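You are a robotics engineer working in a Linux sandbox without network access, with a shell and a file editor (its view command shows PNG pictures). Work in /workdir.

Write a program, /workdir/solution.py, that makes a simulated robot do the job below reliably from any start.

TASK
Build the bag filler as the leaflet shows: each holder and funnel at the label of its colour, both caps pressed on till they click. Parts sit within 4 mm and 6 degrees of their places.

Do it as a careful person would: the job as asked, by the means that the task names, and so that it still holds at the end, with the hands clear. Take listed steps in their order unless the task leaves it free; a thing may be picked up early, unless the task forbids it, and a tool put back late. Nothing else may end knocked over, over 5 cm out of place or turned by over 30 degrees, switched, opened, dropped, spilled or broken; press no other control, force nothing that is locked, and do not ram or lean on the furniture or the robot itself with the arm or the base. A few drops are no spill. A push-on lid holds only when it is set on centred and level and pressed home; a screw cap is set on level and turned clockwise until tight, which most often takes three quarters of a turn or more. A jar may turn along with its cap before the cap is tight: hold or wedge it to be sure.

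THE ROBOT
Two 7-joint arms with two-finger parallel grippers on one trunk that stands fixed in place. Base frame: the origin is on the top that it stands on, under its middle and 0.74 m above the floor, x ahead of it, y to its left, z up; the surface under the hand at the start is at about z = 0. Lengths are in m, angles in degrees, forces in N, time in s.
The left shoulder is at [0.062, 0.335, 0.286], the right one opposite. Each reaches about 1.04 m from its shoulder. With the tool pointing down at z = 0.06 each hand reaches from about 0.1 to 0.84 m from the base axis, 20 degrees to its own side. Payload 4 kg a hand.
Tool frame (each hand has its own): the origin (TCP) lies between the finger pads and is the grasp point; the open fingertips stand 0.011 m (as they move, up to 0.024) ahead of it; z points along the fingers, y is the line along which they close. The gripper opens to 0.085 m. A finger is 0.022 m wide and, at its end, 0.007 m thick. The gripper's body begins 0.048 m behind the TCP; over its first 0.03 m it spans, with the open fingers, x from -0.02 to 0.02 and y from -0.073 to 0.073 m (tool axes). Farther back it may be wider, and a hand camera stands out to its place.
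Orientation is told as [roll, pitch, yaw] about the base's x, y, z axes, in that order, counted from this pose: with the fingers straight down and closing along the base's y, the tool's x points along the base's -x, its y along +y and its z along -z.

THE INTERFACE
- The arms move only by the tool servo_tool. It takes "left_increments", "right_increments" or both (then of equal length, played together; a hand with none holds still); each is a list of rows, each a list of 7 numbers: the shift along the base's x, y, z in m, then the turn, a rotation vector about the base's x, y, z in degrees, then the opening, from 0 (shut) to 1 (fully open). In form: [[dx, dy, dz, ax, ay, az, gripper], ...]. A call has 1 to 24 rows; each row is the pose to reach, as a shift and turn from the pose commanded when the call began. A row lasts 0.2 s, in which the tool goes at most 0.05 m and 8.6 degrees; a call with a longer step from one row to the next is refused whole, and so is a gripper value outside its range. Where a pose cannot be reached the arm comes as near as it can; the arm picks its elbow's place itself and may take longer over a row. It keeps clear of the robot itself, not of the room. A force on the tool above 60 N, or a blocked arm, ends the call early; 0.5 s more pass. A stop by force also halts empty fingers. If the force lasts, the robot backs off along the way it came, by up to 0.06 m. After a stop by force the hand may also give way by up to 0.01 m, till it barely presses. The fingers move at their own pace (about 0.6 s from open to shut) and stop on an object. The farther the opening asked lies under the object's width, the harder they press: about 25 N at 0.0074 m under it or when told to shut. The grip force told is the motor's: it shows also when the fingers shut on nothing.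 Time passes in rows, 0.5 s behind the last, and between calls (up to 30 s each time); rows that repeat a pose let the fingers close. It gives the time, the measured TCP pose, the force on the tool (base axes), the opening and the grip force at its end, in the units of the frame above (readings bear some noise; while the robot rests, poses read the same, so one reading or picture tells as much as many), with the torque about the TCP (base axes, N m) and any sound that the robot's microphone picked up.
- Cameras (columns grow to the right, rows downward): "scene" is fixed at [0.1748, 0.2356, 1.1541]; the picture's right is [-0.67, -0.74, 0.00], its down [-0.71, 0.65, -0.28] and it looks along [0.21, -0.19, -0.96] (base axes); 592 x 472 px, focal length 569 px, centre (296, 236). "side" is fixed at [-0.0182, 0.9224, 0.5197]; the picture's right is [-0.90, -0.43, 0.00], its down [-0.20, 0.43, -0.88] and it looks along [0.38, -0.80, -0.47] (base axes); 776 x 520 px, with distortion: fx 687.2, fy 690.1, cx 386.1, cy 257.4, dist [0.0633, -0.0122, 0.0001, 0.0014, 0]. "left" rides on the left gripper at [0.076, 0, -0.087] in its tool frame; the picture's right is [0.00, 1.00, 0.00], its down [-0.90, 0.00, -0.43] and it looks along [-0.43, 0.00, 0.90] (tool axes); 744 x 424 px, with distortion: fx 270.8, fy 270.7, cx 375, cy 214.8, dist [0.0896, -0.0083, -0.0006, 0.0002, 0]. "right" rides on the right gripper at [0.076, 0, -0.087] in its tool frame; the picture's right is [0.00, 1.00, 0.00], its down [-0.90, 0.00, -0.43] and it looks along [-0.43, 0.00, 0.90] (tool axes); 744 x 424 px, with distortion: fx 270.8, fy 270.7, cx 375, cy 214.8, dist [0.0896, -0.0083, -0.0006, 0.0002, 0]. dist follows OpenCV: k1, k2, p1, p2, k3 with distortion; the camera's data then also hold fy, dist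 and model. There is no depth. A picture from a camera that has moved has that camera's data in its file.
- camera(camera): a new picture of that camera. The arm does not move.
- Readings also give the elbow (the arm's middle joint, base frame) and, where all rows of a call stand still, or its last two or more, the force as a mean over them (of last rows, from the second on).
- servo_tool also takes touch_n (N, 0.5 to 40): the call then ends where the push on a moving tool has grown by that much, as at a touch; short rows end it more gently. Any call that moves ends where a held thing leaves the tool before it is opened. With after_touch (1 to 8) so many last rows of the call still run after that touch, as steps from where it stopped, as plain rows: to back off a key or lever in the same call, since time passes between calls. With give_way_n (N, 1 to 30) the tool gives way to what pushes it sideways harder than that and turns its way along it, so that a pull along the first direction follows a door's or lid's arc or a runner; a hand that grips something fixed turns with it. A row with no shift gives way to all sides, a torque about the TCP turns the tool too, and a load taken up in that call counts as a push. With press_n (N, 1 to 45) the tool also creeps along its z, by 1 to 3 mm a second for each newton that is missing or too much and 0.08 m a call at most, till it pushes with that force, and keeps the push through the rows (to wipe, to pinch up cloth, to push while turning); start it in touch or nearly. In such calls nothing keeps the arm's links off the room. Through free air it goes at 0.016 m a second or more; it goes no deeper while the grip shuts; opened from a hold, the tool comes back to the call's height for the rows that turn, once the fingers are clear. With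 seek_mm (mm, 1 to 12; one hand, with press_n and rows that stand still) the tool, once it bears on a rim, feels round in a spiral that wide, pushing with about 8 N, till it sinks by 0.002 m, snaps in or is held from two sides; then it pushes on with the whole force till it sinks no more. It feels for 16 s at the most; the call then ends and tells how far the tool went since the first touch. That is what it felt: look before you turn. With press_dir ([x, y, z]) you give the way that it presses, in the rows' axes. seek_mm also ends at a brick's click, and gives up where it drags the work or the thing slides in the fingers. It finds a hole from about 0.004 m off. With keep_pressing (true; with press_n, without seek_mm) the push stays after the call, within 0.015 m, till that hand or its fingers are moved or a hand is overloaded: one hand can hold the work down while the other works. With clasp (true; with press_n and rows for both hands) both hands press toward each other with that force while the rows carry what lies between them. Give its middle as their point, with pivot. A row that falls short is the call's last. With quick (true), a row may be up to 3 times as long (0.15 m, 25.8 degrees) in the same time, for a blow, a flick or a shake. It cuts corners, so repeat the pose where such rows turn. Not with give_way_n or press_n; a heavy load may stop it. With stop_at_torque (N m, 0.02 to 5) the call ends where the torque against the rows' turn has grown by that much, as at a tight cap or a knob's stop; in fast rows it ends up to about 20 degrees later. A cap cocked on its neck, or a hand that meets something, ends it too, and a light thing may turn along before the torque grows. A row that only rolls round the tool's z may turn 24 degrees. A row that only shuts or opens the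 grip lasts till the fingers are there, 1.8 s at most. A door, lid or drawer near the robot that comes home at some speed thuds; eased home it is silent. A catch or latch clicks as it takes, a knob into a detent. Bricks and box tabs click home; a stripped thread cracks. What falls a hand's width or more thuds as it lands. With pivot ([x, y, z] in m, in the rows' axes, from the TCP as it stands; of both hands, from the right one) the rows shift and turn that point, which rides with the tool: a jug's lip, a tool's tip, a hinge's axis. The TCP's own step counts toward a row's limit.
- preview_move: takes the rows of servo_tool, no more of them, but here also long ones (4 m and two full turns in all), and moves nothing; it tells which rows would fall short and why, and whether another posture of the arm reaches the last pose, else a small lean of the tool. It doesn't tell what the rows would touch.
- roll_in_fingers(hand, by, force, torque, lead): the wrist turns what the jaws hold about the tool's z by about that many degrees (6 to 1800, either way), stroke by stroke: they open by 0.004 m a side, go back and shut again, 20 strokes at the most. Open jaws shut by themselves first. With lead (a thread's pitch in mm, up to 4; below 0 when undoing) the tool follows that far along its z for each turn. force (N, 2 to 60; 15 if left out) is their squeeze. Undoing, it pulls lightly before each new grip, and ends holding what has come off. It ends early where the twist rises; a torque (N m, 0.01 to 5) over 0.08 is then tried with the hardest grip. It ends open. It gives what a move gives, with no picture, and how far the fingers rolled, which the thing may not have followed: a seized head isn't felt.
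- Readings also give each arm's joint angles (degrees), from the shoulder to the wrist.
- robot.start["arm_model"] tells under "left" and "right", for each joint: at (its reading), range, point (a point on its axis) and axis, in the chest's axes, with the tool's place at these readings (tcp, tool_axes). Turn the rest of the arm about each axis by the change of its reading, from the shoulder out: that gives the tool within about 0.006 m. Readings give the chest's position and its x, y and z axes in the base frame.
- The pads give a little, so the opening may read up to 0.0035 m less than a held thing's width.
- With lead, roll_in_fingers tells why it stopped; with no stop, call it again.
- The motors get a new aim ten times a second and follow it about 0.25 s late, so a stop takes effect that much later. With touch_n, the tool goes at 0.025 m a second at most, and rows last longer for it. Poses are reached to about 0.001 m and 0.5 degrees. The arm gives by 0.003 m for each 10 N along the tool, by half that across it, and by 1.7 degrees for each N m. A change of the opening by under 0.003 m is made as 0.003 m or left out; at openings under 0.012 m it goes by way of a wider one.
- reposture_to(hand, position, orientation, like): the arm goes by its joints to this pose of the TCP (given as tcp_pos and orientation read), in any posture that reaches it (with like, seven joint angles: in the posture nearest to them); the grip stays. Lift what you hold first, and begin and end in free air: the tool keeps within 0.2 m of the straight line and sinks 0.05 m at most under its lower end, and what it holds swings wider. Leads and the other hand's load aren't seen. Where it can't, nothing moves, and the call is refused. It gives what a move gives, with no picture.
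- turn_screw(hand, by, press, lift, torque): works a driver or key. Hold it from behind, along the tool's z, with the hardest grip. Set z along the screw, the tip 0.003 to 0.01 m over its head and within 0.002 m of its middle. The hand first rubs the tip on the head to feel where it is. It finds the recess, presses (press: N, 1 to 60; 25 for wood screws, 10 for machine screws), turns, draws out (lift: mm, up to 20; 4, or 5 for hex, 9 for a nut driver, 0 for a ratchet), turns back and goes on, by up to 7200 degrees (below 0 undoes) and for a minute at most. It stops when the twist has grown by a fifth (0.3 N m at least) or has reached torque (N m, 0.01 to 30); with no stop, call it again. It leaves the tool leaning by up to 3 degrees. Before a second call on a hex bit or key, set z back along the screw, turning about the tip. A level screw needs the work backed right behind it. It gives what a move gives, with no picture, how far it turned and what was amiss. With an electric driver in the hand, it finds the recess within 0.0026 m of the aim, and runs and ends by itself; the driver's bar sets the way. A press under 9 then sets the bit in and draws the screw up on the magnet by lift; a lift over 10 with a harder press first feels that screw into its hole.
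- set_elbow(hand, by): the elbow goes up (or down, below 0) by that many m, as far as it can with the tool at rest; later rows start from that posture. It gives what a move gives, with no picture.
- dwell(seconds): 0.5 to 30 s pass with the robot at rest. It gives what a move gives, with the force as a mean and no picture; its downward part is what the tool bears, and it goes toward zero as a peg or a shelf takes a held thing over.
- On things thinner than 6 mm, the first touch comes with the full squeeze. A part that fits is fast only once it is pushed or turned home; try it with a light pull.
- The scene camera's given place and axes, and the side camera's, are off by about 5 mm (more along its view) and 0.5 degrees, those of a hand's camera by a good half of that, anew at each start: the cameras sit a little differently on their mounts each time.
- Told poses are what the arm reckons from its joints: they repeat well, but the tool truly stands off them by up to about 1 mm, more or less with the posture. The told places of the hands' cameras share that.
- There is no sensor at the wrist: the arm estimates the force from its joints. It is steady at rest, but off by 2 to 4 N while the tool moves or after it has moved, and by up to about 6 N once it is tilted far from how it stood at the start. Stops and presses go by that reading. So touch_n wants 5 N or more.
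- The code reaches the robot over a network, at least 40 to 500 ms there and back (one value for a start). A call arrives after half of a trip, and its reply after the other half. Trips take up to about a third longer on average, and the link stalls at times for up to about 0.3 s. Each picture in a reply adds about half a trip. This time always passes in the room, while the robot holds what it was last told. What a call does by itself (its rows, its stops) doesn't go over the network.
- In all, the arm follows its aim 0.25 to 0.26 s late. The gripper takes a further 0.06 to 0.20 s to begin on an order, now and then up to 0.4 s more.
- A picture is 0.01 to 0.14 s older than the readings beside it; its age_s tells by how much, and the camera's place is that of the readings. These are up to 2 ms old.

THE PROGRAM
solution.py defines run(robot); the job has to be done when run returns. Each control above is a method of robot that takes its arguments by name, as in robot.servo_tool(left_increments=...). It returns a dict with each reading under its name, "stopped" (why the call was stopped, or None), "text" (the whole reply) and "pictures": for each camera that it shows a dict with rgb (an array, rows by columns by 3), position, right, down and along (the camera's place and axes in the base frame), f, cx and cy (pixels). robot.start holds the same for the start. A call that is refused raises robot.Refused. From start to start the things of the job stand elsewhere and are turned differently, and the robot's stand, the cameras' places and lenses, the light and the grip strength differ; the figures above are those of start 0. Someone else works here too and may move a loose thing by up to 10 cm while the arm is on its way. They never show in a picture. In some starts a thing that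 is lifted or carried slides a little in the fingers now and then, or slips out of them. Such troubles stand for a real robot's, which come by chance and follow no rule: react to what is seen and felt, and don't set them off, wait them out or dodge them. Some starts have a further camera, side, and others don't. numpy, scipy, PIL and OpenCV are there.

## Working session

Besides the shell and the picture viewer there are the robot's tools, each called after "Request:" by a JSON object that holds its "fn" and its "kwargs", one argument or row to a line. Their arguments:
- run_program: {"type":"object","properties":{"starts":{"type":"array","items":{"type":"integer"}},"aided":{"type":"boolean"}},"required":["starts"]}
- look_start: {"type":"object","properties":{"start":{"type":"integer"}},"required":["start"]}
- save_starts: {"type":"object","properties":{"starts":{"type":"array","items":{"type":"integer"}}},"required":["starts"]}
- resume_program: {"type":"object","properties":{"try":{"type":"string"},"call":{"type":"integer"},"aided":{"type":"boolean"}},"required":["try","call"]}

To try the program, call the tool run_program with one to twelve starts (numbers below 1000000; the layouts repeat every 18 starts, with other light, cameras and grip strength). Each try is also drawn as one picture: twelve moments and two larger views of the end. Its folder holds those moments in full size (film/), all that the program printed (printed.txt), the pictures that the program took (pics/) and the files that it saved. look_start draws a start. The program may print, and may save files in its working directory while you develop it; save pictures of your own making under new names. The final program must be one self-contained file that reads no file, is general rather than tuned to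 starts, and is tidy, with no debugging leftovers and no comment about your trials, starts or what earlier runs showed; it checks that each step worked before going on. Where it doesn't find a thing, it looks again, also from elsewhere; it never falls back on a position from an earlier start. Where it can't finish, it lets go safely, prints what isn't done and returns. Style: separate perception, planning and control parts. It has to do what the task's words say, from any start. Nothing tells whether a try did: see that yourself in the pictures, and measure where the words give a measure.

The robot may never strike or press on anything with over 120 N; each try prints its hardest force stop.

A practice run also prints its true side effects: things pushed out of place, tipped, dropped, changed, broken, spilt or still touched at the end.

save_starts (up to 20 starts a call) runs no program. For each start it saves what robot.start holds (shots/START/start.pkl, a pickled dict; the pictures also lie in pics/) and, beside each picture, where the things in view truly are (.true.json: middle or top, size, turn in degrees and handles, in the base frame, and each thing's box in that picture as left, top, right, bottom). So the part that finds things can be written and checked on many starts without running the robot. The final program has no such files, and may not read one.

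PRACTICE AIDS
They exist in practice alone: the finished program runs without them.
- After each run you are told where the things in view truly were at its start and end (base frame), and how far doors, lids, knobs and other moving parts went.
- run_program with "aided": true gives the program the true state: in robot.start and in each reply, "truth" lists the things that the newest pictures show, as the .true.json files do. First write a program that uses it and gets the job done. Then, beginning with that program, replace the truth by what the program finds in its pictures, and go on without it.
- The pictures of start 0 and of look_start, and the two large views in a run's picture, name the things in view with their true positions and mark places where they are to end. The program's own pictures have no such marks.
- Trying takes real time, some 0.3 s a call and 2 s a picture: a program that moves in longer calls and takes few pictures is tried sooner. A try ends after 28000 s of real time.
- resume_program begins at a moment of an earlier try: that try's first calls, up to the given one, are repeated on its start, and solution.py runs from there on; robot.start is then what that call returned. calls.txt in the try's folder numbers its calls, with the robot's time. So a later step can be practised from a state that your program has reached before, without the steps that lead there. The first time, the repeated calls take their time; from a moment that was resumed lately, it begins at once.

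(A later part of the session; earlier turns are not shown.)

```bash
cd /workdir; cat src/28_find.py src/30_room.py
```

```text
# ======================================================================================================
# Perception: finding things
# ======================================================================================================

TABLE_XS, TABLE_YS = np.arange(-0.06, 0.74, 0.004), np.arange(-0.72, 0.96, 0.004)
SIGHT = 0.5
LIKELY, SURE = 0.42, 0.6


def nearest_views(views, point, count, size=0.03):
    """The views that show the place best: near ones, the newest first among equals, from differing sides."""
    probes = point + size * np.array([X, -X, Y, -Y, 0 * Z])
    rays = np.array([view.eye - point for view in views])
    merits = np.array([view.lookup(view.open_pixels, probes)[1].mean() for view in views]) ** 2
    distances = np.linalg.norm(rays, axis=1)
    merits *= (distances < SIGHT + size) / np.maximum(distances, 0.15) ** 2 * np.linspace(0.95, 1, len(views))
    chosen = []
    while len(chosen) < count and merits.max() > 1:
        best = np.argmax(merits)
        chosen.append(views[best])
        merits *= 1 - np.exp((unit(rays) @ unit(rays[best]) - 1) / 0.03) * 0.8
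        merits[best] = 0
    return chosen


def peaks(scores, spacing, least):
    """Indices of the local maxima, the highest first."""
    tops = np.argwhere((scores == ndimage.maximum_filter(scores, spacing)) & (scores > least))
    return [tuple(index) for index in tops[np.argsort(-scores[tuple(tops.T)])]]


def edge_evidence(thing, views, others=()):
    """How much of the thing's edges the views bear out, and how much they should show."""
    earned = possible = 0.0
    for sighting in sightings(thing, views, others):
        weights = np.where(sighting.rim, 1, 0.4) * min(1, 200 / len(sighting)) ** 0.5
        earned, possible = earned + weights @ sighting.agreement(), possible + weights.sum()
    return earned, possible


def material_share(thing, views, others=()):
    """How much of the thing shows its material, from 0 to 1."""
    core, shares = carry(thing.pose, thing.shape.core), []
    for view in views:
        values, shown = view.material_at(thing.colour, core)
        for other in others:
            shown &= other is thing or other.kind in BOARDS or ~other.hides(view.eye, core)
        shares += list(values[shown])
    return np.sum(shares) / (len(shares) + 1)


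def support(thing, views, others=()):
    """How well the views bear the thing out, from 0 to 1, by its edges and its material."""
    earned, possible = edge_evidence(thing, views, others)
    return earned / (possible + 3) * (ramp(material_share(thing, views, others), 0, 0.3) if thing.colour else 1)


def likeliest(things, views, others=()):
    """Of several poses for one thing, the one that explains the most edges and misses the fewest; upright in doubt."""
    def merit(thing):
        earned, possible = edge_evidence(thing, views, others)
        return earned * np.interp(thing.pose[2, 2], (-1, 0, 1), (0.88, 1, 1.04)) - 0.35 * possible
    return max(things, key=merit)


def flat_guesses(kind, height, views):
    """Poses at which the outline of a flat thing's top, at that height, lies on edges; the best first."""
    ground = ground_grid(TABLE_XS, TABLE_YS, height)
    evidence, counts = np.zeros((DIRECTIONS, *ground.shape[:2]), np.float32), np.full(ground.shape[:2], 0.3, np.float32)
    for view in views:
        pixels = view.project(ground)
        shown = (sample(view.open_pixels, pixels) > 0) & (np.linalg.norm(ground - view.eye, axis=2) < SIGHT)
        along_x, along_y = (slope[shown] for slope in np.gradient(pixels, axis=(0, 1)))
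        for index, angle in enumerate(np.pi * np.arange(DIRECTIONS) / DIRECTIONS):
            normals = (np.cos(angle) * along_y - np.sin(angle) * along_x)[:, ::-1] * [1, -1]
            evidence[index][shown] += layer_values(view, direction_of(normals), pixels[shown])
        counts += shown
    border = int(np.linalg.norm(kind.shape.high[:2]) / 0.004) + 2
    evidence = np.pad((evidence / counts).astype(np.uint16), ((0, 0), (border, border), (border, border)))
    top = kind.shape.bodies[0].rings[-1, 0]
    rim = np.flatnonzero((np.abs(kind.shape.points[:, 2] - top) < 1e-4) & (kind.shape.printed | kind.shape.creased))
    rim, yaws = rim[::len(rim) // 120 + 1], np.arange(0, kind.period, 1.5)
    scores = np.zeros((len(yaws), *counts.shape), np.uint16)
    for score, yaw in zip(scores, yaws):
        cells = np.round(carry(turn(Z, yaw), kind.shape.points[rim]) / 0.004).astype(int) + border
        for (row, column, _), index in zip(cells, direction_of(carry(turn(Z, yaw + 90), kind.shape.tangents[rim]))):
            score += evidence[index, row:row + len(TABLE_XS), column:column + len(TABLE_YS)]
    best = scores.max(0)
    return [shift(TABLE_XS[row], TABLE_YS[column], height - top) @ turn(Z, yaws[scores[:, row, column].argmax()])
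            for row, column in peaks(best, 9, 0.6 * best.max())[:3]]


def layer_values(view, layers, pixels):
    """For each pixel place, the value in its own layer of the view."""
    rows, columns = view.rgb.shape[:2]
    stacked = np.stack([pixels[..., 0], np.clip(pixels[..., 1], 0, rows - 1) + layers * rows], -1)
    return sample(view.layers.reshape(-1, columns), stacked)


def unexplained_pixels(view, known):
    """A mask of the pixels that show neither the gripper nor a known thing that stands up from the table."""
    mask = view.open_pixels.copy()
    for thing in known:
        pixels = view.project(carry(thing.pose, thing.shape.points[::3]))
        pixels = pixels[view.framed(pixels, -150)]
        if thing.kind not in (*BOARDS, BASE, DECK) and len(pixels) > 2:
            cv2.fillConvexPoly(mask, cv2.convexHull(pixels.astype(np.int32)), 0)
    return cv2.erode(mask, np.ones((3, 3)))


def material_places(kind, material, views, known, room):
    """Places where the views agree on the material and no known thing accounts for it; the best first."""
    found, masks = [], [unexplained_pixels(view, known) for view in views]
    for height in kind.seen_at:
        ground = ground_grid(TABLE_XS, TABLE_YS, height)
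        sums, counts = np.zeros(ground.shape[:2]), np.full(ground.shape[:2], 0.5)
        for view, mask in zip(views, masks):
            pixels = view.project(ground)
            shown = (sample(mask, pixels) > 0) & (np.linalg.norm(ground - view.eye, axis=2) < SIGHT)
            sums += sample(view.layers[DIRECTIONS + MATERIALS.index(material)], pixels) / 255 * shown
            counts += shown
        shares = ramp(sums / counts, 0.2, 1) * room.has_table_at(ground)
        spread = np.clip(kind.shape.high[0] / 0.007, 1.5, 3)
        scores = ndimage.gaussian_filter(shares, spread) - 0.8 * ndimage.gaussian_filter(shares, 4 * spread)
        found += [(scores[index], ground[index]) for index in peaks(scores, 7, 0.04)]
    places = []
    for _, place in sorted(found, key=itemgetter(0), reverse=True):
        if all(np.linalg.norm((place - other)[:2]) > 0.018 for other in places):
            places.append(place)
    return places


def accounts_for(thing, place):
    local = carry(inverse(thing.pose), place)
    return thing.kind not in BOARDS and (np.abs(local - thing.shape.middle) < np.ptp(thing.shape.corners, axis=0) / 2 + 0.004).all()


def scan(thing, views, shifts):
    """The best of the shifts for a thing whose turn is about right, and its score."""
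    scores, weight = np.zeros(len(shifts)), 0.3
    core = carry(thing.pose, thing.shape.core[::2])
    for view in views:
        sighting = Sighting(view, thing, gap=5.0)
        if len(sighting) < 5:
            continue
        pixels, normals = sighting.in_picture()
        places, layers = carry(thing.pose, sighting.points), direction_of(normals)
        weights = np.where(sighting.rim, 1, 0.4)
        weights /= weights.sum()
        if thing.colour:
            places = np.vstack([places, core])
            layers = np.r_[layers, [DIRECTIONS + MATERIALS.index(thing.colour)] * len(core)]
            weights = np.r_[weights, [0.4 / len(core)] * len(core)]
        moved = view.project(places + 0.001 * np.vstack([np.zeros(3), np.eye(3)])[:, None]).astype(np.float32)
        pixels = moved[0] + np.tensordot(shifts.astype(np.float32) * 1000, moved[1:] - moved[0], 1)
        scores, weight = scores + layer_values(view, layers, pixels) @ weights / 255, weight + 1
    return scores.max() / weight, shift(*shifts[scores.argmax()]) @ thing.pose


def square_of_shifts(first, second, reach, step):
    steps = np.arange(-reach, reach + step / 2, step)
    return (steps[:, None, None] * first + steps[:, None] * second).reshape(-1, 3)


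def floor_heights(place, known):
    """The heights at which something near the place may stand: the table's, a board's, or either."""
    beyond = min([np.max(np.abs(carry(inverse(board.pose), place)[:2]) - board.shape.high[:2])
                  for board in known if board.kind in BOARDS], default=0.0)
    return [height for height, possible in ((0.0, beyond > -0.02), (BOARD_TOP, beyond < 0.03)) if possible]


def resting_guesses(kind, place, heights):
    """The poses in which a thing of the kind may rest with its middle or, lying long, either end over the place."""
    for tip in kind.tips:
        standing = abs(tip[2, 2]) > 0.9
        yaws = np.arange(0, kind.period or 1, 12) if standing else np.arange(0, 360, 15)
        offsets = (0,) if standing or kind.may_lean else (-0.02, 0.02)
        for yaw, offset, height in itertools.product(yaws, offsets, heights):
            yield shift(place[0], place[1], height) @ turn(Z, yaw) @ shift(*offset * tip[:2, 2]) @ kind.shape.resting(tip)


def leaned(thing, views):
    """The thing, tipped step by step for as long as it then fits the views better."""
    shifts = np.array(list(itertools.product((-0.002, 0, 0.002), repeat=3)))
    centring, (score, pose) = shift(*thing.shape.middle), scan(thing, views, shifts)
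    for degrees in (9, 9, 5):
        turns = np.radians(degrees) * np.vstack([np.eye(3), -np.eye(3)])
        poses = [nudged(pose @ centring, np.r_[0, 0, 0, about]) @ inverse(centring) for about in turns]
        score, pose = max([(score, pose)] + [scan(thing.at(pose), views, shifts) for pose in poses], key=itemgetter(0))
    return thing.at(pose)


def pose_near(kind, colour, place, views, known, reach=0.024):
    """The thing of that kind that fits the views best near the place, and how well they bear it out."""
    views = nearest_views(views, place, 6)
    shifts = square_of_shifts(X, Y, reach, 0.003)
    rough = sorted((scan(Thing(kind, pose, colour), views[:4], shifts)
                    for pose in resting_guesses(kind, place, floor_heights(place, known))), key=itemgetter(0))
    things = []
    for score, pose in rough[::-1]:
        if len(things) < 6 and score > max(0.75 * rough[-1][0], 0.3) and all(
                angle_between(pose[:3, 2], thing.pose[:3, 2]) > 25 for thing in things):
            things.append(Thing(kind, pose, colour))
    if not things:
        return 0.0, None
    if kind.may_lean:
        things += [leaned(thing, views[:4]) for thing in things if thing.pose[2, 2] > -0.5]
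    best = likeliest([fit(thing, views, others=known) for thing in things], views, known)
    return support(best, views, known), best


def find_loose(kind, colour, count, views, known, room):
    """Up to that many things of a kind that are not among the known ones."""
    found, tried = [], 0
    for place in material_places(kind, colour, views, known, room):
        sure = [thing for score, thing in found if score > SURE]
        if len(sure) == count or tried == 4 * count + 3:
            break
        if not any(accounts_for(thing, place) for thing in known + sure):
            score, thing = pose_near(kind, colour, place, views, known + sure)
            tried += 1
            if score > LIKELY and not any(accounts_for(other, thing.middle) for other in known + sure):
                found.append((score, thing))
    things = []
    for _, thing in sorted(found, key=itemgetter(0), reverse=True):
        if not any(accounts_for(other, thing.middle) for other in things):
            things.append(thing)
    return things[:count]


def find_leaflet(views, room):
    """The leaflet, which leans against the back wall."""
    leaning = turn(Z, -90) @ LEAFLET.shape.resting(LEAFLET.tips[0])
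    shifts, things = square_of_shifts(X, Y, 0.015, 0.003), []
    for y in np.arange(-0.2, 0.45, 0.025):
        thing = Thing(LEAFLET, shift(room.back - 0.1, y) @ leaning)
        things.append(thing.at(scan(thing, views, shifts)[1]))
    return fit(likeliest(things, views), views, FLAT)


def label_colours(base, views):
    """The colours of the base's labels, in the order of its stations, and how clearly they show, from 0 to 1."""
    patch = square_of_shifts(3 * X, Y, 0.008, 0.002)
    points = carry(base.pose, [label.middle + label.rings[0, 0] * Z + patch for label in LABELS])
    shares = {}
    for colour in COLOURS:
        values, shown = np.array([view.material_at(colour, points) for view in views]).swapaxes(0, 1)
        shares[colour] = (values * shown).sum((0, 2)) / (shown.sum((0, 2)) + 1)
    return max(((np.mean([shares[colour][station] for station, colour in enumerate(order)]), order)
                for order in itertools.permutations(COLOURS)), key=itemgetter(0))


def find_base(views):
    """The base, told from other outlines by its labels; None if it doesn't show."""
    guesses = [Thing(BASE, pose @ turn(Z, yaw)) for pose in flat_guesses(BASE, 0.026, views) for yaw in (0, 180)]
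    clearness = [label_colours(guess, views)[0] for guess in guesses]
    return fit(guesses[np.argmax(clearness)], views, FLAT, reaches=WIDE) if max(clearness) > 0.3 else None


def find_deck(views, known):
    """The deck, on its risers or wherever else it lies flat; None if it doesn't show."""
    found = []
    for height in (0.026, 0.018, 0.01, 0.036):
        for pose in flat_guesses(DECK, height, views):
            deck = fit(Thing(DECK, pose), views, others=known, reaches=WIDE)
            found.append((support(deck, nearest_views(views, deck.middle, 6, 0.1), known), deck))
            if found[-1][0] > SURE:
                return deck
    score, deck = max(found, key=itemgetter(0))
    return deck if score > LIKELY else None


def calibrate(base, views, mounts, reaches=(0.015, 0.003)):
    """Moves the base and the cameras' mounts till all views, each a little off by itself, agree on the base."""
    spans = {id(block): slice(6 * index, 6 * index + 6) for index, block in enumerate([base, *mounts, *views])}
    belief = block_diag(FLAT, *[MOUNT_BELIEF] * len(mounts), *[VIEW_BELIEF] * len(views))
    for reach in reaches:
        level = shift(*base.pose[:2, 3]) @ turn(Z, heading(base.pose[:, 0]))
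        offsets = [step_between(level, base.pose)] + [step_between(np.eye(4), mount) for mount in mounts]
        matrix, vector = belief.copy(), -belief @ np.r_[np.concatenate(offsets), np.zeros(6 * len(views))]
        for view in views:
            if len(Sighting(view, base)) < 150:
                continue
            seen = fit(base.at(scan(base, [view], square_of_shifts(X, Y, reach, 0.0015))[1]), [view], ROUGHLY_FLAT)
            if support(seen, [view]) < 0.5:
                continue
            sighting = Sighting(view, seen)
            misses, weights, slopes, places = sighting.equations(2)
            misses += (slopes * (places - carry(base.pose, sighting.points))).sum(1)
            rows = np.zeros((len(misses), len(vector)))
            rows[:, spans[id(base)]] = moments(slopes, places, base.pose[:3, 3])
            rows[:, spans[id(view)]] = rows[:, spans[id(view.mount)]] = \
                -moments(slopes, places, view.eye) @ np.kron(np.eye(2), view.told[:3, :3])
            matrix, vector = matrix + (rows.T * weights) @ rows, vector + (rows.T * weights) @ misses
        steps = np.linalg.solve(matrix, vector)
        base.pose = nudged(base.pose, steps[spans[id(base)]])
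        for mount in mounts:
            mount[:] = nudged(mount, steps[spans[id(mount)]])


@dataclass
class Room:
    """The table between its back wall and its side wall, the shelf over it and the robot's own post."""
    back: float
    side: float

    @cached_property
    def post(self):
        return [box((-0.11, 0.075), (-0.055, 0.055), (0, 0.135)),
                Solid(shift(-0.085, 0, 0.44) @ turn(Y, -12.4), (0.03, 0.03, 0.33), 0.03)]

    @property
    def solids(self):
        far = (-1, 1.5)
        return [box(far, far, (-0.1, 0)), box((self.back - 0.372, 1), far, (0.657, 0.69)),
                box((self.back - 0.008, 1), far, (0, 1)), box(far, (-1, self.side + 0.008), (0, 1)), *self.post]

    @staticmethod
    def unseen(height):
        """The space in which things of that height may stand."""
        return [box((0.05, 0.75), (-0.7, 0.95), (0, BOARD_TOP + height))]

    @property
    def unseen_leaflet(self):
        """The space in which the leaflet may lean."""
        return [Solid(shift(self.back - 0.11, 0.12, 0.133) @ turn(Y, 36) @ shift(0.05), (0.055, 0.38, 0.165))]

    def has_table_at(self, points):
        x, y = points[..., 0], points[..., 1]
        free = (x > 0.0) & (x < self.back - 0.012) & (y > self.side + 0.012) & (y < self.side + 1.49)
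        return free & (np.hypot(x - 0.06, np.abs(y) - 0.33) > 0.05) & ((x > 0.08) | (np.abs(y) > 0.06))


def read_room(views):
    """The room as the views show it; a wall that doesn't show is taken to be as near as it can be."""
    return Room(find_wall(views, X, (0.56, 0.9)) or 0.62, -(find_wall(views, -Y, (0.42, 0.95)) or 0.49))
```

```bash
cd /workdir; cat src/32_scene.py src/50_plan.py
```

```text
# ======================================================================================================
# Perception: the state of the job
# ======================================================================================================

RESTING = stiffness((0.01, 0.01, 0.0002, 0.3, 0.3, 10))
STANDING = stiffness((0.005, 0.005, 0.0002, 0.1, 0.1, 2))
SET_DOWN = stiffness((0.003, 0.003, 0.001, 2, 2, 3))
DOUBTFUL = 0.27
SEATED_WITHIN = 0.003, 4.0


@dataclass(eq=False)
class Slot:
    """A place in the filler: its pose on the base, how far its part goes in, and the slot whose part takes it."""
    name: str
    kind: Kind
    colour: str
    pose: np.ndarray
    depth: float
    host: "Slot" = None

    def takes(self, thing):
        return (thing.kind, thing.colour) == (self.kind, self.colour)


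def leaflet_steps(colours):
    """The slots, step by step as the leaflet fills them, for labels of these colours."""
    stations = [(x / 1000, colour) for x, colour in zip(STATIONS, colours)]
    ends = [(x / 1000, name) for x, name in zip(ENDS, ("first", "second"))]
    holders = [Slot(f"{colour} holder", HOLDER, colour, shift(x, 0, 0.018), 0.008) for x, colour in stations]
    uprights = [Slot(f"{name} upright", UPRIGHT, "brown", shift(x, 0, 0.006), 0.02) for x, name in ends]
    deck = Slot("deck", DECK, "", shift(z=0.124), 0.022)
    caps = [Slot(f"{name} cap", CAP, "black", shift(x, 0, 0.134), 0.012, deck) for x, name in ends]
    funnels = [Slot(f"{colour} funnel", FUNNEL, colour, shift(x, 0, 0.09), 0.044, deck) for x, colour in stations]
    stoppers = [Slot(f"stopper of the {funnel.name}", STOPPER, "white", funnel.pose @ shift(z=0.031), 0.016, funnel)
                for funnel in funnels]
    return [holders, uprights, [deck], caps, funnels, stoppers]


def spins(kind):
    """The turns about its own axis that leave a thing looking the same."""
    return np.array([turn(Z, degrees) for degrees in range(0, 360, kind.period or 15)])


def misfit(thing, pose):
    """How far the thing is from a pose, in m and in degrees, whatever its spin."""
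    local = inverse(pose) @ thing.pose
    period = thing.kind.period
    spin = abs((heading(local[:, 0]) + period / 2) % period - period / 2) if period else 0
    return np.linalg.norm(thing.middle - carry(pose, thing.shape.middle)), max(angle_between(local[:3, 2], Z), spin)


def rested(thing):
    """The thing set level, and down on the table or a board, where it nearly is so."""
    centring = shift(*thing.shape.middle)
    if angle_between(thing.pose[:3, 2], Z) < 4:
        thing.pose = levelled(thing.pose @ centring) @ inverse(centring)
    lowest = carry(thing.pose, thing.shape.corners)[:, 2].min()
    drop = min(lowest, lowest - BOARD_TOP, key=abs)
    if abs(drop) < 0.003:
        thing.pose = shift(z=-drop) @ thing.pose
    return thing


def followed(thing, views, belief, others, reach=0.006):
    """The thing as the views show it near its pose, and how well they bear it out."""
    seen = thing.at(scan(thing, views, square_of_shifts(X, Y, reach, 0.001))[1])
    plain = fit(thing.at(thing.pose), views, belief, others, (4, 3, 2, 2))
    seen = likeliest([plain, fit(seen, views, belief, others, (4, 3, 2, 2), thing.pose)], views, others)
    return support(seen, views, others), seen


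def seen_in_hand(thing, view):
    """The held thing as the view shows it. Between the pads it can slide and pitch, but mostly it stays put."""
    across, axes = view.tool[:3, 1], view.tool[:3, :3]
    firm = fit(thing.at(thing.pose), [view], stiffness((0.001, 0.001, 0.0001, 0.1, 0.4, 0.1), axes), reaches=(3, 2, 2))
    pads, shifts = shift(*view.tool[:3, 3]), square_of_shifts(axes[:, 0], axes[:, 2], 0.018, 0.001)
    guesses = [scan(thing.at(pads @ turn(across, pitch) @ inverse(pads) @ thing.pose), [view], shifts)
               for pitch in range(-32, 33, 4)]
    guesses = [thing.pose] + [pose for _, pose in sorted(guesses, key=itemgetter(0))[-3:]]
    slid = likeliest([fit(thing.at(pose), [view], stiffness((0.005, 0.001, 0.003, 0.4, 4, 0.4), axes))
                      for pose in guesses], [view])
    return slid if support(slid, [view]) > max(support(firm, [view]) + 0.07, LIKELY) else firm


class Scene:
    """Where everything is, as far as the pictures have shown it."""

    def __init__(self, room, base, views):
        self.room, self.base = room, base
        self.steps = leaflet_steps(label_colours(base, views)[1])
        self.slots = [slot for step in self.steps for slot in step]
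        self.loose, self.seated, self.fixtures = [], {}, []
        self.find_fixtures(views)

    @property
    def things(self):
        return [self.base, *self.fixtures, *self.loose, *self.seated.values()]

    def others(self, thing):
        return [other for other in self.things if other is not thing]

    def part_in(self, slot):
        return Thing(slot.kind, self.base.pose @ slot.pose, slot.colour)

    def move_base(self, pose):
        for part in self.seated.values():
            part.pose = pose @ inverse(self.base.pose) @ part.pose
        self.base.pose = pose

    def open_slots(self):
        """The empty slots of the first step that has any."""
        return next(filter(None, ([slot for slot in step if slot not in self.seated] for step in self.steps)), [])

    def missing(self):
        """How many parts of each kind and colour are neither in their slots nor known elsewhere."""
        wanted = Counter((slot.kind, slot.colour) for slot in self.slots if slot not in self.seated)
        return wanted - Counter((thing.kind, thing.colour) for thing in self.loose)

    def is_gone(self, thing, views, held=()):
        """Whether the views show the thing's place well, and not the thing."""
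        views, others = nearest_views(views, thing.middle, 4) if views else [], [*self.others(thing), *held]
        if edge_evidence(thing, views, others)[1] < 25 or support(thing, views, others) > DOUBTFUL:
            return False
        return followed(thing, views, RESTING, others, 0.003)[0] < LIKELY

    def still_has(self, thing, view, reach):
        """Whether the view shows the loose thing that near its pose, and the same way up. It then takes the new pose."""
        others = self.others(thing)
        score, seen = followed(thing, [view], RESTING, others)
        centring = shift(*thing.shape.middle)
        rivals = [fit(seen.at(seen.pose @ centring @ turn(Y, degrees) @ inverse(centring)), [view], RESTING, others)
                  for degrees in (90, 180, 270) if thing.kind is HOLDER and not thing.examined]
        if score < LIKELY or misfit(seen, thing.pose)[0] > reach or likeliest([seen, *rivals], [view], others) is not seen:
            return False
        thing.pose, thing.examined = seen.pose, True
        return True

    def locate(self, slot, view, held):
        """The slot's part in its place, going by the view of what takes it; None if that doesn't show."""
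        host = self.seated.get(slot.host, self.base)
        score, seen = followed(host, [view], STANDING, [*self.others(host), held])
        if score < LIKELY:
            return None
        if host is self.base:
            self.move_base(seen.pose)
            return self.part_in(slot)
        host.pose = seen.pose
        return Thing(slot.kind, levelled(host.pose @ inverse(slot.host.pose) @ slot.pose), slot.colour)

    def is_in(self, thing, slot):
        return bool(np.all(np.less(misfit(thing, self.part_in(slot).pose), SEATED_WITHIN)))

    def sits_in(self, thing, slot, view):
        """Whether the view shows the thing, which was just set there, in the slot."""
        score, seen = followed(thing, [view], SET_DOWN, self.others(thing))
        thing.pose = seen.pose
        return score > LIKELY and self.is_in(thing, slot)

    def seat(self, thing, slot):
        self.loose.remove(thing)
        self.seated[slot] = self.part_in(slot)

    def find_fixtures(self, views):
        boards = [fit(Thing(kind, pose), views, FLAT, [self.base])
                  for kind in BOARDS for pose in flat_guesses(kind, BOARD_TOP, views)[:1]]
        self.fixtures = [*boards, find_leaflet(views, self.room)]

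    def refit(self, views):
        """Sets the poses right after the cameras' mounts have been."""
        for thing in self.loose:
            rested(fit(thing, nearest_views(views, thing.middle, 6), others=self.things))
        for thing in self.fixtures:
            fit(thing, views, FLAT, [self.base])

    def revise(self, views):
        """Forgets the parts that the views show to be gone, and looks in them for all that are missing."""
        if self.base.doubted or self.is_gone(self.base, views):
            base = find_base(views)
            self.base.doubted = base is None
            self.move_base((base or self.base).pose)
        self.loose = [thing for thing in self.loose if not self.is_gone(thing, views)]
        self.seated = {slot: part for slot, part in self.seated.items() if not self.is_gone(part, views)}
        missing = self.missing()
        for kind, colour in sorted(missing, key=lambda part: (DECK, UPRIGHT, FUNNEL, HOLDER, CAP, STOPPER).index(part[0])):
            found = [find_deck(views, self.things)] if kind is DECK else \
                find_loose(kind, colour, missing[kind, colour], views, self.things, self.room)
            self.loose += [rested(thing) for thing in found if thing]

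    def identify(self, thing, views):
        """Works out anew, from close views, how a loose thing rests. It is forgotten if they don't show it."""
        others = self.others(thing)
        guesses = [fit(thing.at(thing.pose), views, others=others, reaches=WIDE)]
        if thing.colour:
            guesses.append(pose_near(thing.kind, thing.colour, thing.middle, views, others, 0.012)[1] or guesses[0])
        seen = likeliest(guesses, views, others)
        thing.pose, thing.examined, thing.doubted = rested(seen).pose, True, False
        if support(seen, views, others) < LIKELY:
            self.loose.remove(thing)
        return thing in self.loose


# ======================================================================================================
# Planning: grasps and transfers
# ======================================================================================================

PARKED = {"left": np.array([-60.0, -12, 0, 124, 0, 68, 0]), "right": np.array([-15.0, -12, 0, 124, 0, 68, 0])}
SIDE_PADDING, LEAST_GAP, TRAVEL_GAP = 0.0018, 0.0012, 0.018
FINGER_ROOMS = (0.01, 0.006, 0.0035)
MOST_TILT, TILT_UNIT = 68, 20


@dataclass(eq=False)
class Grip:
    """The tool's pose in the frame of the thing that it holds, the thing's width there, and how poor a hold it is."""
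    tool: np.ndarray
    width: float
    cost: float = 0.0


def grips_about(point, width, bites, cost=0.0, turned=np.eye(4)):
    """Grips from all round the y axis through a point, the fingertips so far past it (mm; the best first)."""
    return [Grip(shift(*np.divide(point, 1000)) @ turned @ turn(Y, pitch) @ TOOL_DOWN
                 @ shift(z=bite / 1000 - fingertip_lead(width / 1000)), width / 1000, cost + 0.4 * rank)
            for rank, bite in enumerate(bites) for pitch in range(-165, 181, 15)]


GRIPS = {
    HOLDER: grips_about((0, 0, 26), 36, (-4, -10, -15)) + grips_about((0, 0, 26), 52, (-4, -8), 0.2, turn(Z, 90)),
    UPRIGHT: grips_about((0, 0, 105), 12, (8,), 0, turn(Z, 90)) + grips_about((0, 0, 100), 58, (8, 4), 0.6),
    DECK: [grip for x in (0, 20, -20, 40, -40) for grip in grips_about((x, 0, 5), 58, (9, 3.5), abs(x) / 30)],
    CAP: grips_about((0, 0, 9), 22.6, (5, 3)) + grips_about((0, 0, 11), 22.6, (2, 0), 0.8)
    + grips_about((0, 0, 9.5), 19, (4, 0), 1.5, turn(X, 90)),
    FUNNEL: grips_about((0, 0, 75), 58, (11, 6)),
    STOPPER: grips_about((0, 0, 68.5), 17.8, (8.5, 4)) + grips_about((0, 0, 64), 17.8, (2, 0, -2), 0.8)
    + grips_about((0, 0, 17), 31, (6,), 1.5),
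}
FINGERTIPS_ON_CAP = Grip(shift(z=CAP.shape.high[2] + fingertip_lead(0)) @ TOOL_DOWN, 0.0)
SLOT_TILTS = {HOLDER: 50, UPRIGHT: 35, DECK: 35, CAP: 20, FUNNEL: 62, STOPPER: 62}


@cache
def close_solids(kind):
    """Solids that wrap a thing closely, in its own frame."""
    if kind is LEAFLET:
        return [box((-0.222, 0.222), (-0.168, 0.168), (-0.1, 0.009))]
    solids = []
    for body in kind.shape.bodies:
        for low, high in itertools.pairwise(body.rings):
            layers = np.linspace(low, high, int(abs(high[1] - low[1]) / 0.0045) + 2) if high[0] > low[0] else []
            for a, b in itertools.pairwise(layers):
                half_x, half_y, corner = np.maximum(a, b)[1:] + SIDE_PADDING
                solids.append(Solid(shift(*body.middle[:2], (a[0] + b[0]) / 2), (half_x, half_y, (b[0] - a[0]) / 2), corner))
    return solids


@cache
def rough_solids(kind):
    """One solid round the whole thing."""
    if kind is LEAFLET:
        return close_solids(kind)
    half = (kind.shape.high - kind.shape.low) / 2
    return [Solid(shift(*kind.shape.middle), tuple(half), 0 if kind.period else half[0])]


def solids_of(things, wrap):
    return [solid.moved(thing.pose) for thing in things for solid in wrap(thing.kind)]


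def load_spheres(load):
    """Spheres on the skin of a held thing, in the tool frame."""
    points = load.thing.shape.points
    points = points[np.unique(np.round(points / 0.014), axis=0, return_index=True)[1]]
    return np.insert(carry(inverse(load.grip.tool), points), 3, 0.003, axis=1)


@cache
def working_spheres(opening):
    """The gripper for work at close quarters: exact at the fingertips, with some allowance farther back."""
    return np.vstack([finger_corners(opening), finger_spheres(opening), hand_spheres(opening) + [0, 0, 0, 0.002]])


def tilts_of(tools):
    return np.degrees(np.arccos(np.clip(-tools[..., 2, 2], -1, 1)))


@dataclass(eq=False)
class Stance:
    """How a hand takes or sets a thing. Empty, it comes or goes back along its fingers; loaded, it rises or sinks."""
    hand: str
    grip: Grip
    thing: Thing
    spin: np.ndarray
    cost: float
    opening: float = 0.0
    back: float = 0.0
    rise: float = 0.0

    @property
    def tool(self):
        return self.thing.pose @ self.spin @ self.grip.tool

    @property
    def hover(self):
        return self.tool @ shift(z=-self.back)

    @property
    def above(self):
        return shift(z=self.rise) @ self.tool


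@dataclass
class Transfer:
    """One thing, taken and set down in one grip: into a slot or, without one, at a free spot."""
    thing: Thing
    taking: Stance
    setting: Stance
    slot: Slot = None


class Planner:
    """Plans for one arm at a time, the other being parked."""

    def __init__(self, scene, without=(), chance=None):
        self.room, self.chance = scene.room, chance
        self.arms = {hand: Kinematics(hand) for hand in HANDS}
        things = [thing for thing in scene.things if thing not in without]
        self.close = self.room.solids + [arm.column for arm in self.arms.values()] + solids_of(things, close_solids)
        rough = self.room.solids + solids_of(things, rough_solids)
        self.spaces = {hand: Space(self.arms[hand], rough + self.arms[idle].solids(PARKED[idle]), gripper_spheres(0))
                       for hand, idle in itertools.permutations(HANDS)}

    def _drafts(self, hand, thing, grip, most_tilt):
        """The stances in which the closed gripper is clear and the wrist within reach; the cheapest first."""
        turns = spins(thing.kind)
        tools = thing.pose @ turns @ grip.tool
        to_wrist = tools[:, :3, 3] - WRIST_TO_TCP * tools[:, :3, 2] - self.arms[hand].shoulder
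        spans, tilts = np.linalg.norm(to_wrist, axis=1), tilts_of(tools)
        chosen = np.flatnonzero((tilts < most_tilt) & (spans > 0.235) & (spans < 0.73))
        if not len(chosen):
            return []
        tools, spheres = tools[chosen], working_spheres(grip.width)
        gaps = distance_to(self.close, spheres_at(tools, spheres), 0.06) - spheres[:, 3]
        sight = np.linspace((0.015, 0, 0), CAMERA_MOUNT[:3, 3] - 0.08 * Z, 8)
        costs = (tilts[chosen] / TILT_UNIT + 2 * ramp(spans[chosen], 0.66, 0.73) + 0.5 * ramp(spans[chosen], 0.28, 0.235)
                 + 0.3 * (1 - (unit(to_wrist[chosen] * [1, 1, 0]) * tools[:, :3, 0]).sum(1))
                 + ramp(gaps[:, spheres[:, 2] < fingertip_lead(grip.width) - 0.015].min(1), 0.025, 0)
                 + (distance_to(self.close, spheres_at(tools, sight), 0.01).min(1) < 0))
        if self.chance:
            costs += self.chance.uniform(0, 1.5, len(costs))
        return [Stance(hand, grip, thing, turns[chosen[index]], costs[index])
                for index in np.argsort(costs) if gaps[index].min() > LEAST_GAP]

    def _way_out(self, poses, spheres, close, rough, load=np.zeros((0, 4))):
        """The index of the first of the poses, from the fifth on, that is in free air; None if the way is barred."""
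        free = sphere_gaps(rough, poses, np.vstack([spheres, load])) > TRAVEL_GAP + 0.002
        end = 4 + np.argmax(free[4:])
        return end if free[end] and sphere_gaps(close, poses[:end], spheres).min() > LEAST_GAP else None

    def _completed(self, stance):
        """The stance with its opening and its ways in and out; None if there are none or the arm can't go them."""
        tool, grip, thing, distances = stance.tool, stance.grip, stance.thing, np.arange(0, 0.2, 0.01)
        space = self.spaces[stance.hand]
        close, rough = self.close + solids_of([thing], close_solids), space.solids + solids_of([thing], rough_solids)
        for rank, room in enumerate(FINGER_ROOMS):
            opening = min(grip.width + 2 * room, FULL_OPENING)
            spheres = working_spheres(opening)
            if sphere_gaps(self.close, [tool], spheres[spheres[:, 3] > 0.004])[0] < room / 3 and room > FINGER_ROOMS[-1]:
                continue
            back = self._way_out([tool @ shift(z=-distance) for distance in distances], spheres, close, rough)
            if back:
                break
        else:
            return None
        rise = self._way_out([shift(z=distance) @ tool for distance in distances], working_spheres(grip.width),
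                             self.close, space.solids, load_spheres(stance))
        if not rise:
            return None
        stance = replace(stance, cost=stance.cost + 0.25 * rank, opening=opening,
                         back=max(distances[back], 0.07), rise=distances[rise])
        return stance if len(space.postures(stance.hover, [tool, stance.above, tool])) else None

    def _best(self, drafts, most_cost=np.inf):
        best = None
        for draft in drafts:
            if draft.cost >= (best.cost if best else most_cost):
                break
            best = min(filter(None, (best, self._completed(draft))), key=attrgetter("cost"), default=None)
        return best

    def setting(self, hand, grip, goal, most_tilt=MOST_TILT):
        """The stance in which the hand sets what it holds at the goal; None if there is none."""
        return self._best(self._drafts(hand, goal, grip, most_tilt))

    def transfer(self, thing, goal, most_tilt=MOST_TILT, hands=HANDS):
        """The cheapest pair of stances that takes the thing to the goal in one grip; None if there is none."""
        def bound(grip):
            return grip.cost + sum(tilts_of(end.pose @ spins(end.kind) @ grip.tool).min() for end in (thing, goal)) / TILT_UNIT

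        best, least = None, np.inf
        for grip, hand in itertools.product(sorted(GRIPS[thing.kind], key=bound), hands):
            settings = bound(grip) < least - 0.3 and self._drafts(hand, goal, grip, most_tilt)
            takings = settings and self._drafts(hand, thing, grip, MOST_TILT)
            taking = takings and self._best(takings, least - grip.cost - settings[0].cost)
            setting = taking and self._best(settings, least - grip.cost - taking.cost)
            if setting:
                best, least = Transfer(thing, taking, setting), grip.cost + taking.cost + setting.cost
        return best

    def free_spots(self, thing, hand, shunned, count=3):
        """Places on the table or a board where the thing has room, well within the hand's reach; the best first."""
        spots = np.vstack([ground_grid(TABLE_XS[::4], TABLE_YS[::4], z).reshape(-1, 3) for z in (0, BOARD_TOP)])
        reaches = np.linalg.norm((spots - self.arms[hand].shoulder)[:, :2], axis=1)
        spots = spots[self.room.has_table_at(spots) & (spots[:, 0] > 0.12) & (np.abs(reaches - 0.43) < 0.2)]
        spots = spots[np.linalg.norm(spots - shunned, axis=1) > 0.2] if shunned is not None else spots
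        radius = np.ptp(thing.shape.corners, axis=0).max() / 2 + 0.012
        patch = square_of_shifts(X, Y, radius, radius / 3)
        patches = spots[:, None] + patch[np.linalg.norm(patch, axis=1) < 1.1 * radius]
        spots = spots[(distance_to(self.close, patches + 0.003 * Z).min(1) > 0.002)
                      & (distance_to(self.close, patches - 0.003 * Z).max(1) < 0)]
        merits = (np.minimum(distance_to(self.close, spots + 0.05 * Z), 0.04) + distance_to(self.close, spots + 0.12 * Z)
                  - 0.3 * np.abs(np.linalg.norm((spots - self.arms[hand].shoulder)[:, :2], axis=1) - 0.38)
                  - 0.05 * np.linalg.norm(spots - thing.middle, axis=1))
        chosen = []
        for spot in spots[np.argsort(-merits)]:
            if len(chosen) < count and all(np.linalg.norm(spot - other) > 0.08 for other in chosen):
                chosen.append(spot)
        return chosen

    def rests(self, thing, hand, shunned=None):
        """The thing at free spots, with several headings: standing at first, then lying."""
        spots = self.free_spots(thing, hand, shunned)
        for tip, spot in itertools.product(thing.kind.tips[:2], spots):
            for yaw in range(0, (thing.kind.period or 1) if tip[2, 2] > 0.9 else 360, 45):
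                yield thing.at(shift(*spot) @ turn(Z, yaw) @ thing.shape.resting(tip))

    def asides(self, thing, shunned=None):
        """Transfers of the thing to free spots."""
        for hand in sorted(HANDS, key=lambda hand: np.linalg.norm(self.arms[hand].shoulder - thing.middle)):
            if any(self._best(self._drafts(hand, thing, grip, MOST_TILT)) for grip in GRIPS[thing.kind]):
                yield from filter(None, (self.transfer(thing, rest, hands=[hand]) for rest in self.rests(thing, hand, shunned)))

    def towards(self, thing, goal, stops):
        """The first transfer of a way that takes the thing into its slot, at the goal, with so many stops between."""
        if not stops:
            return self.transfer(thing, goal, SLOT_TILTS[thing.kind])
        firsts = itertools.islice(self.asides(thing), 30 if stops == 1 else 3)
        return next((first for first in firsts if self.towards(first.setting.thing, goal, stops - 1)), None)


def next_transfer(scene, chance=None):
    """What to move next: a part into an open slot, else on its way there, else a neighbour out of a part's way."""
    pairs = [(thing, slot) for slot in scene.open_slots() for thing in scene.loose if slot.takes(thing)]
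    pairs.sort(key=lambda pair: (pair[0].pose[2, 2] < 0.99, np.linalg.norm(pair[0].middle - scene.part_in(pair[1]).middle)))
    if chance:
        chance.shuffle(pairs)
    for stops, (thing, slot) in itertools.product(range(3), pairs):
        transfer = Planner(scene, [thing], chance).towards(thing, scene.part_in(slot), stops)
        if transfer:
            return transfer if stops else replace(transfer, slot=slot)
    for thing, _ in pairs:
        for neighbour in sorted(scene.loose, key=lambda other: np.linalg.norm(other.middle - thing.middle))[1:]:
            if np.linalg.norm(neighbour.middle - thing.middle) < 0.18:
                for transfer in Planner(scene, [neighbour], chance).asides(neighbour, thing.middle):
                    return transfer
    return None


def other_hand(hand):
    return HANDS[hand == "left"]


def viewpoints(target, distances, bearing):
    """Tool poses from which the hand's camera sees the target, from about that bearing; the best first."""
    sight = carry(CAMERA_MOUNT @ turn(X, 10), Z) - CAMERA_MOUNT[:3, 3]
    choices = sorted(itertools.product(distances, (0, 20, -20, 40, -40), (10, 0, 25, -15)),
                     key=lambda choice: 300 * choice[0] + abs(choice[1]) + abs(choice[2] - 10))
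    return [shift(*target) @ turn(Z, bearing + 180 + aside) @ turn(Y, -lean) @ TOOL_DOWN
            @ shift(*-(CAMERA_MOUNT[:3, 3] + distance * sight)) for distance, aside, lean in choices]
```

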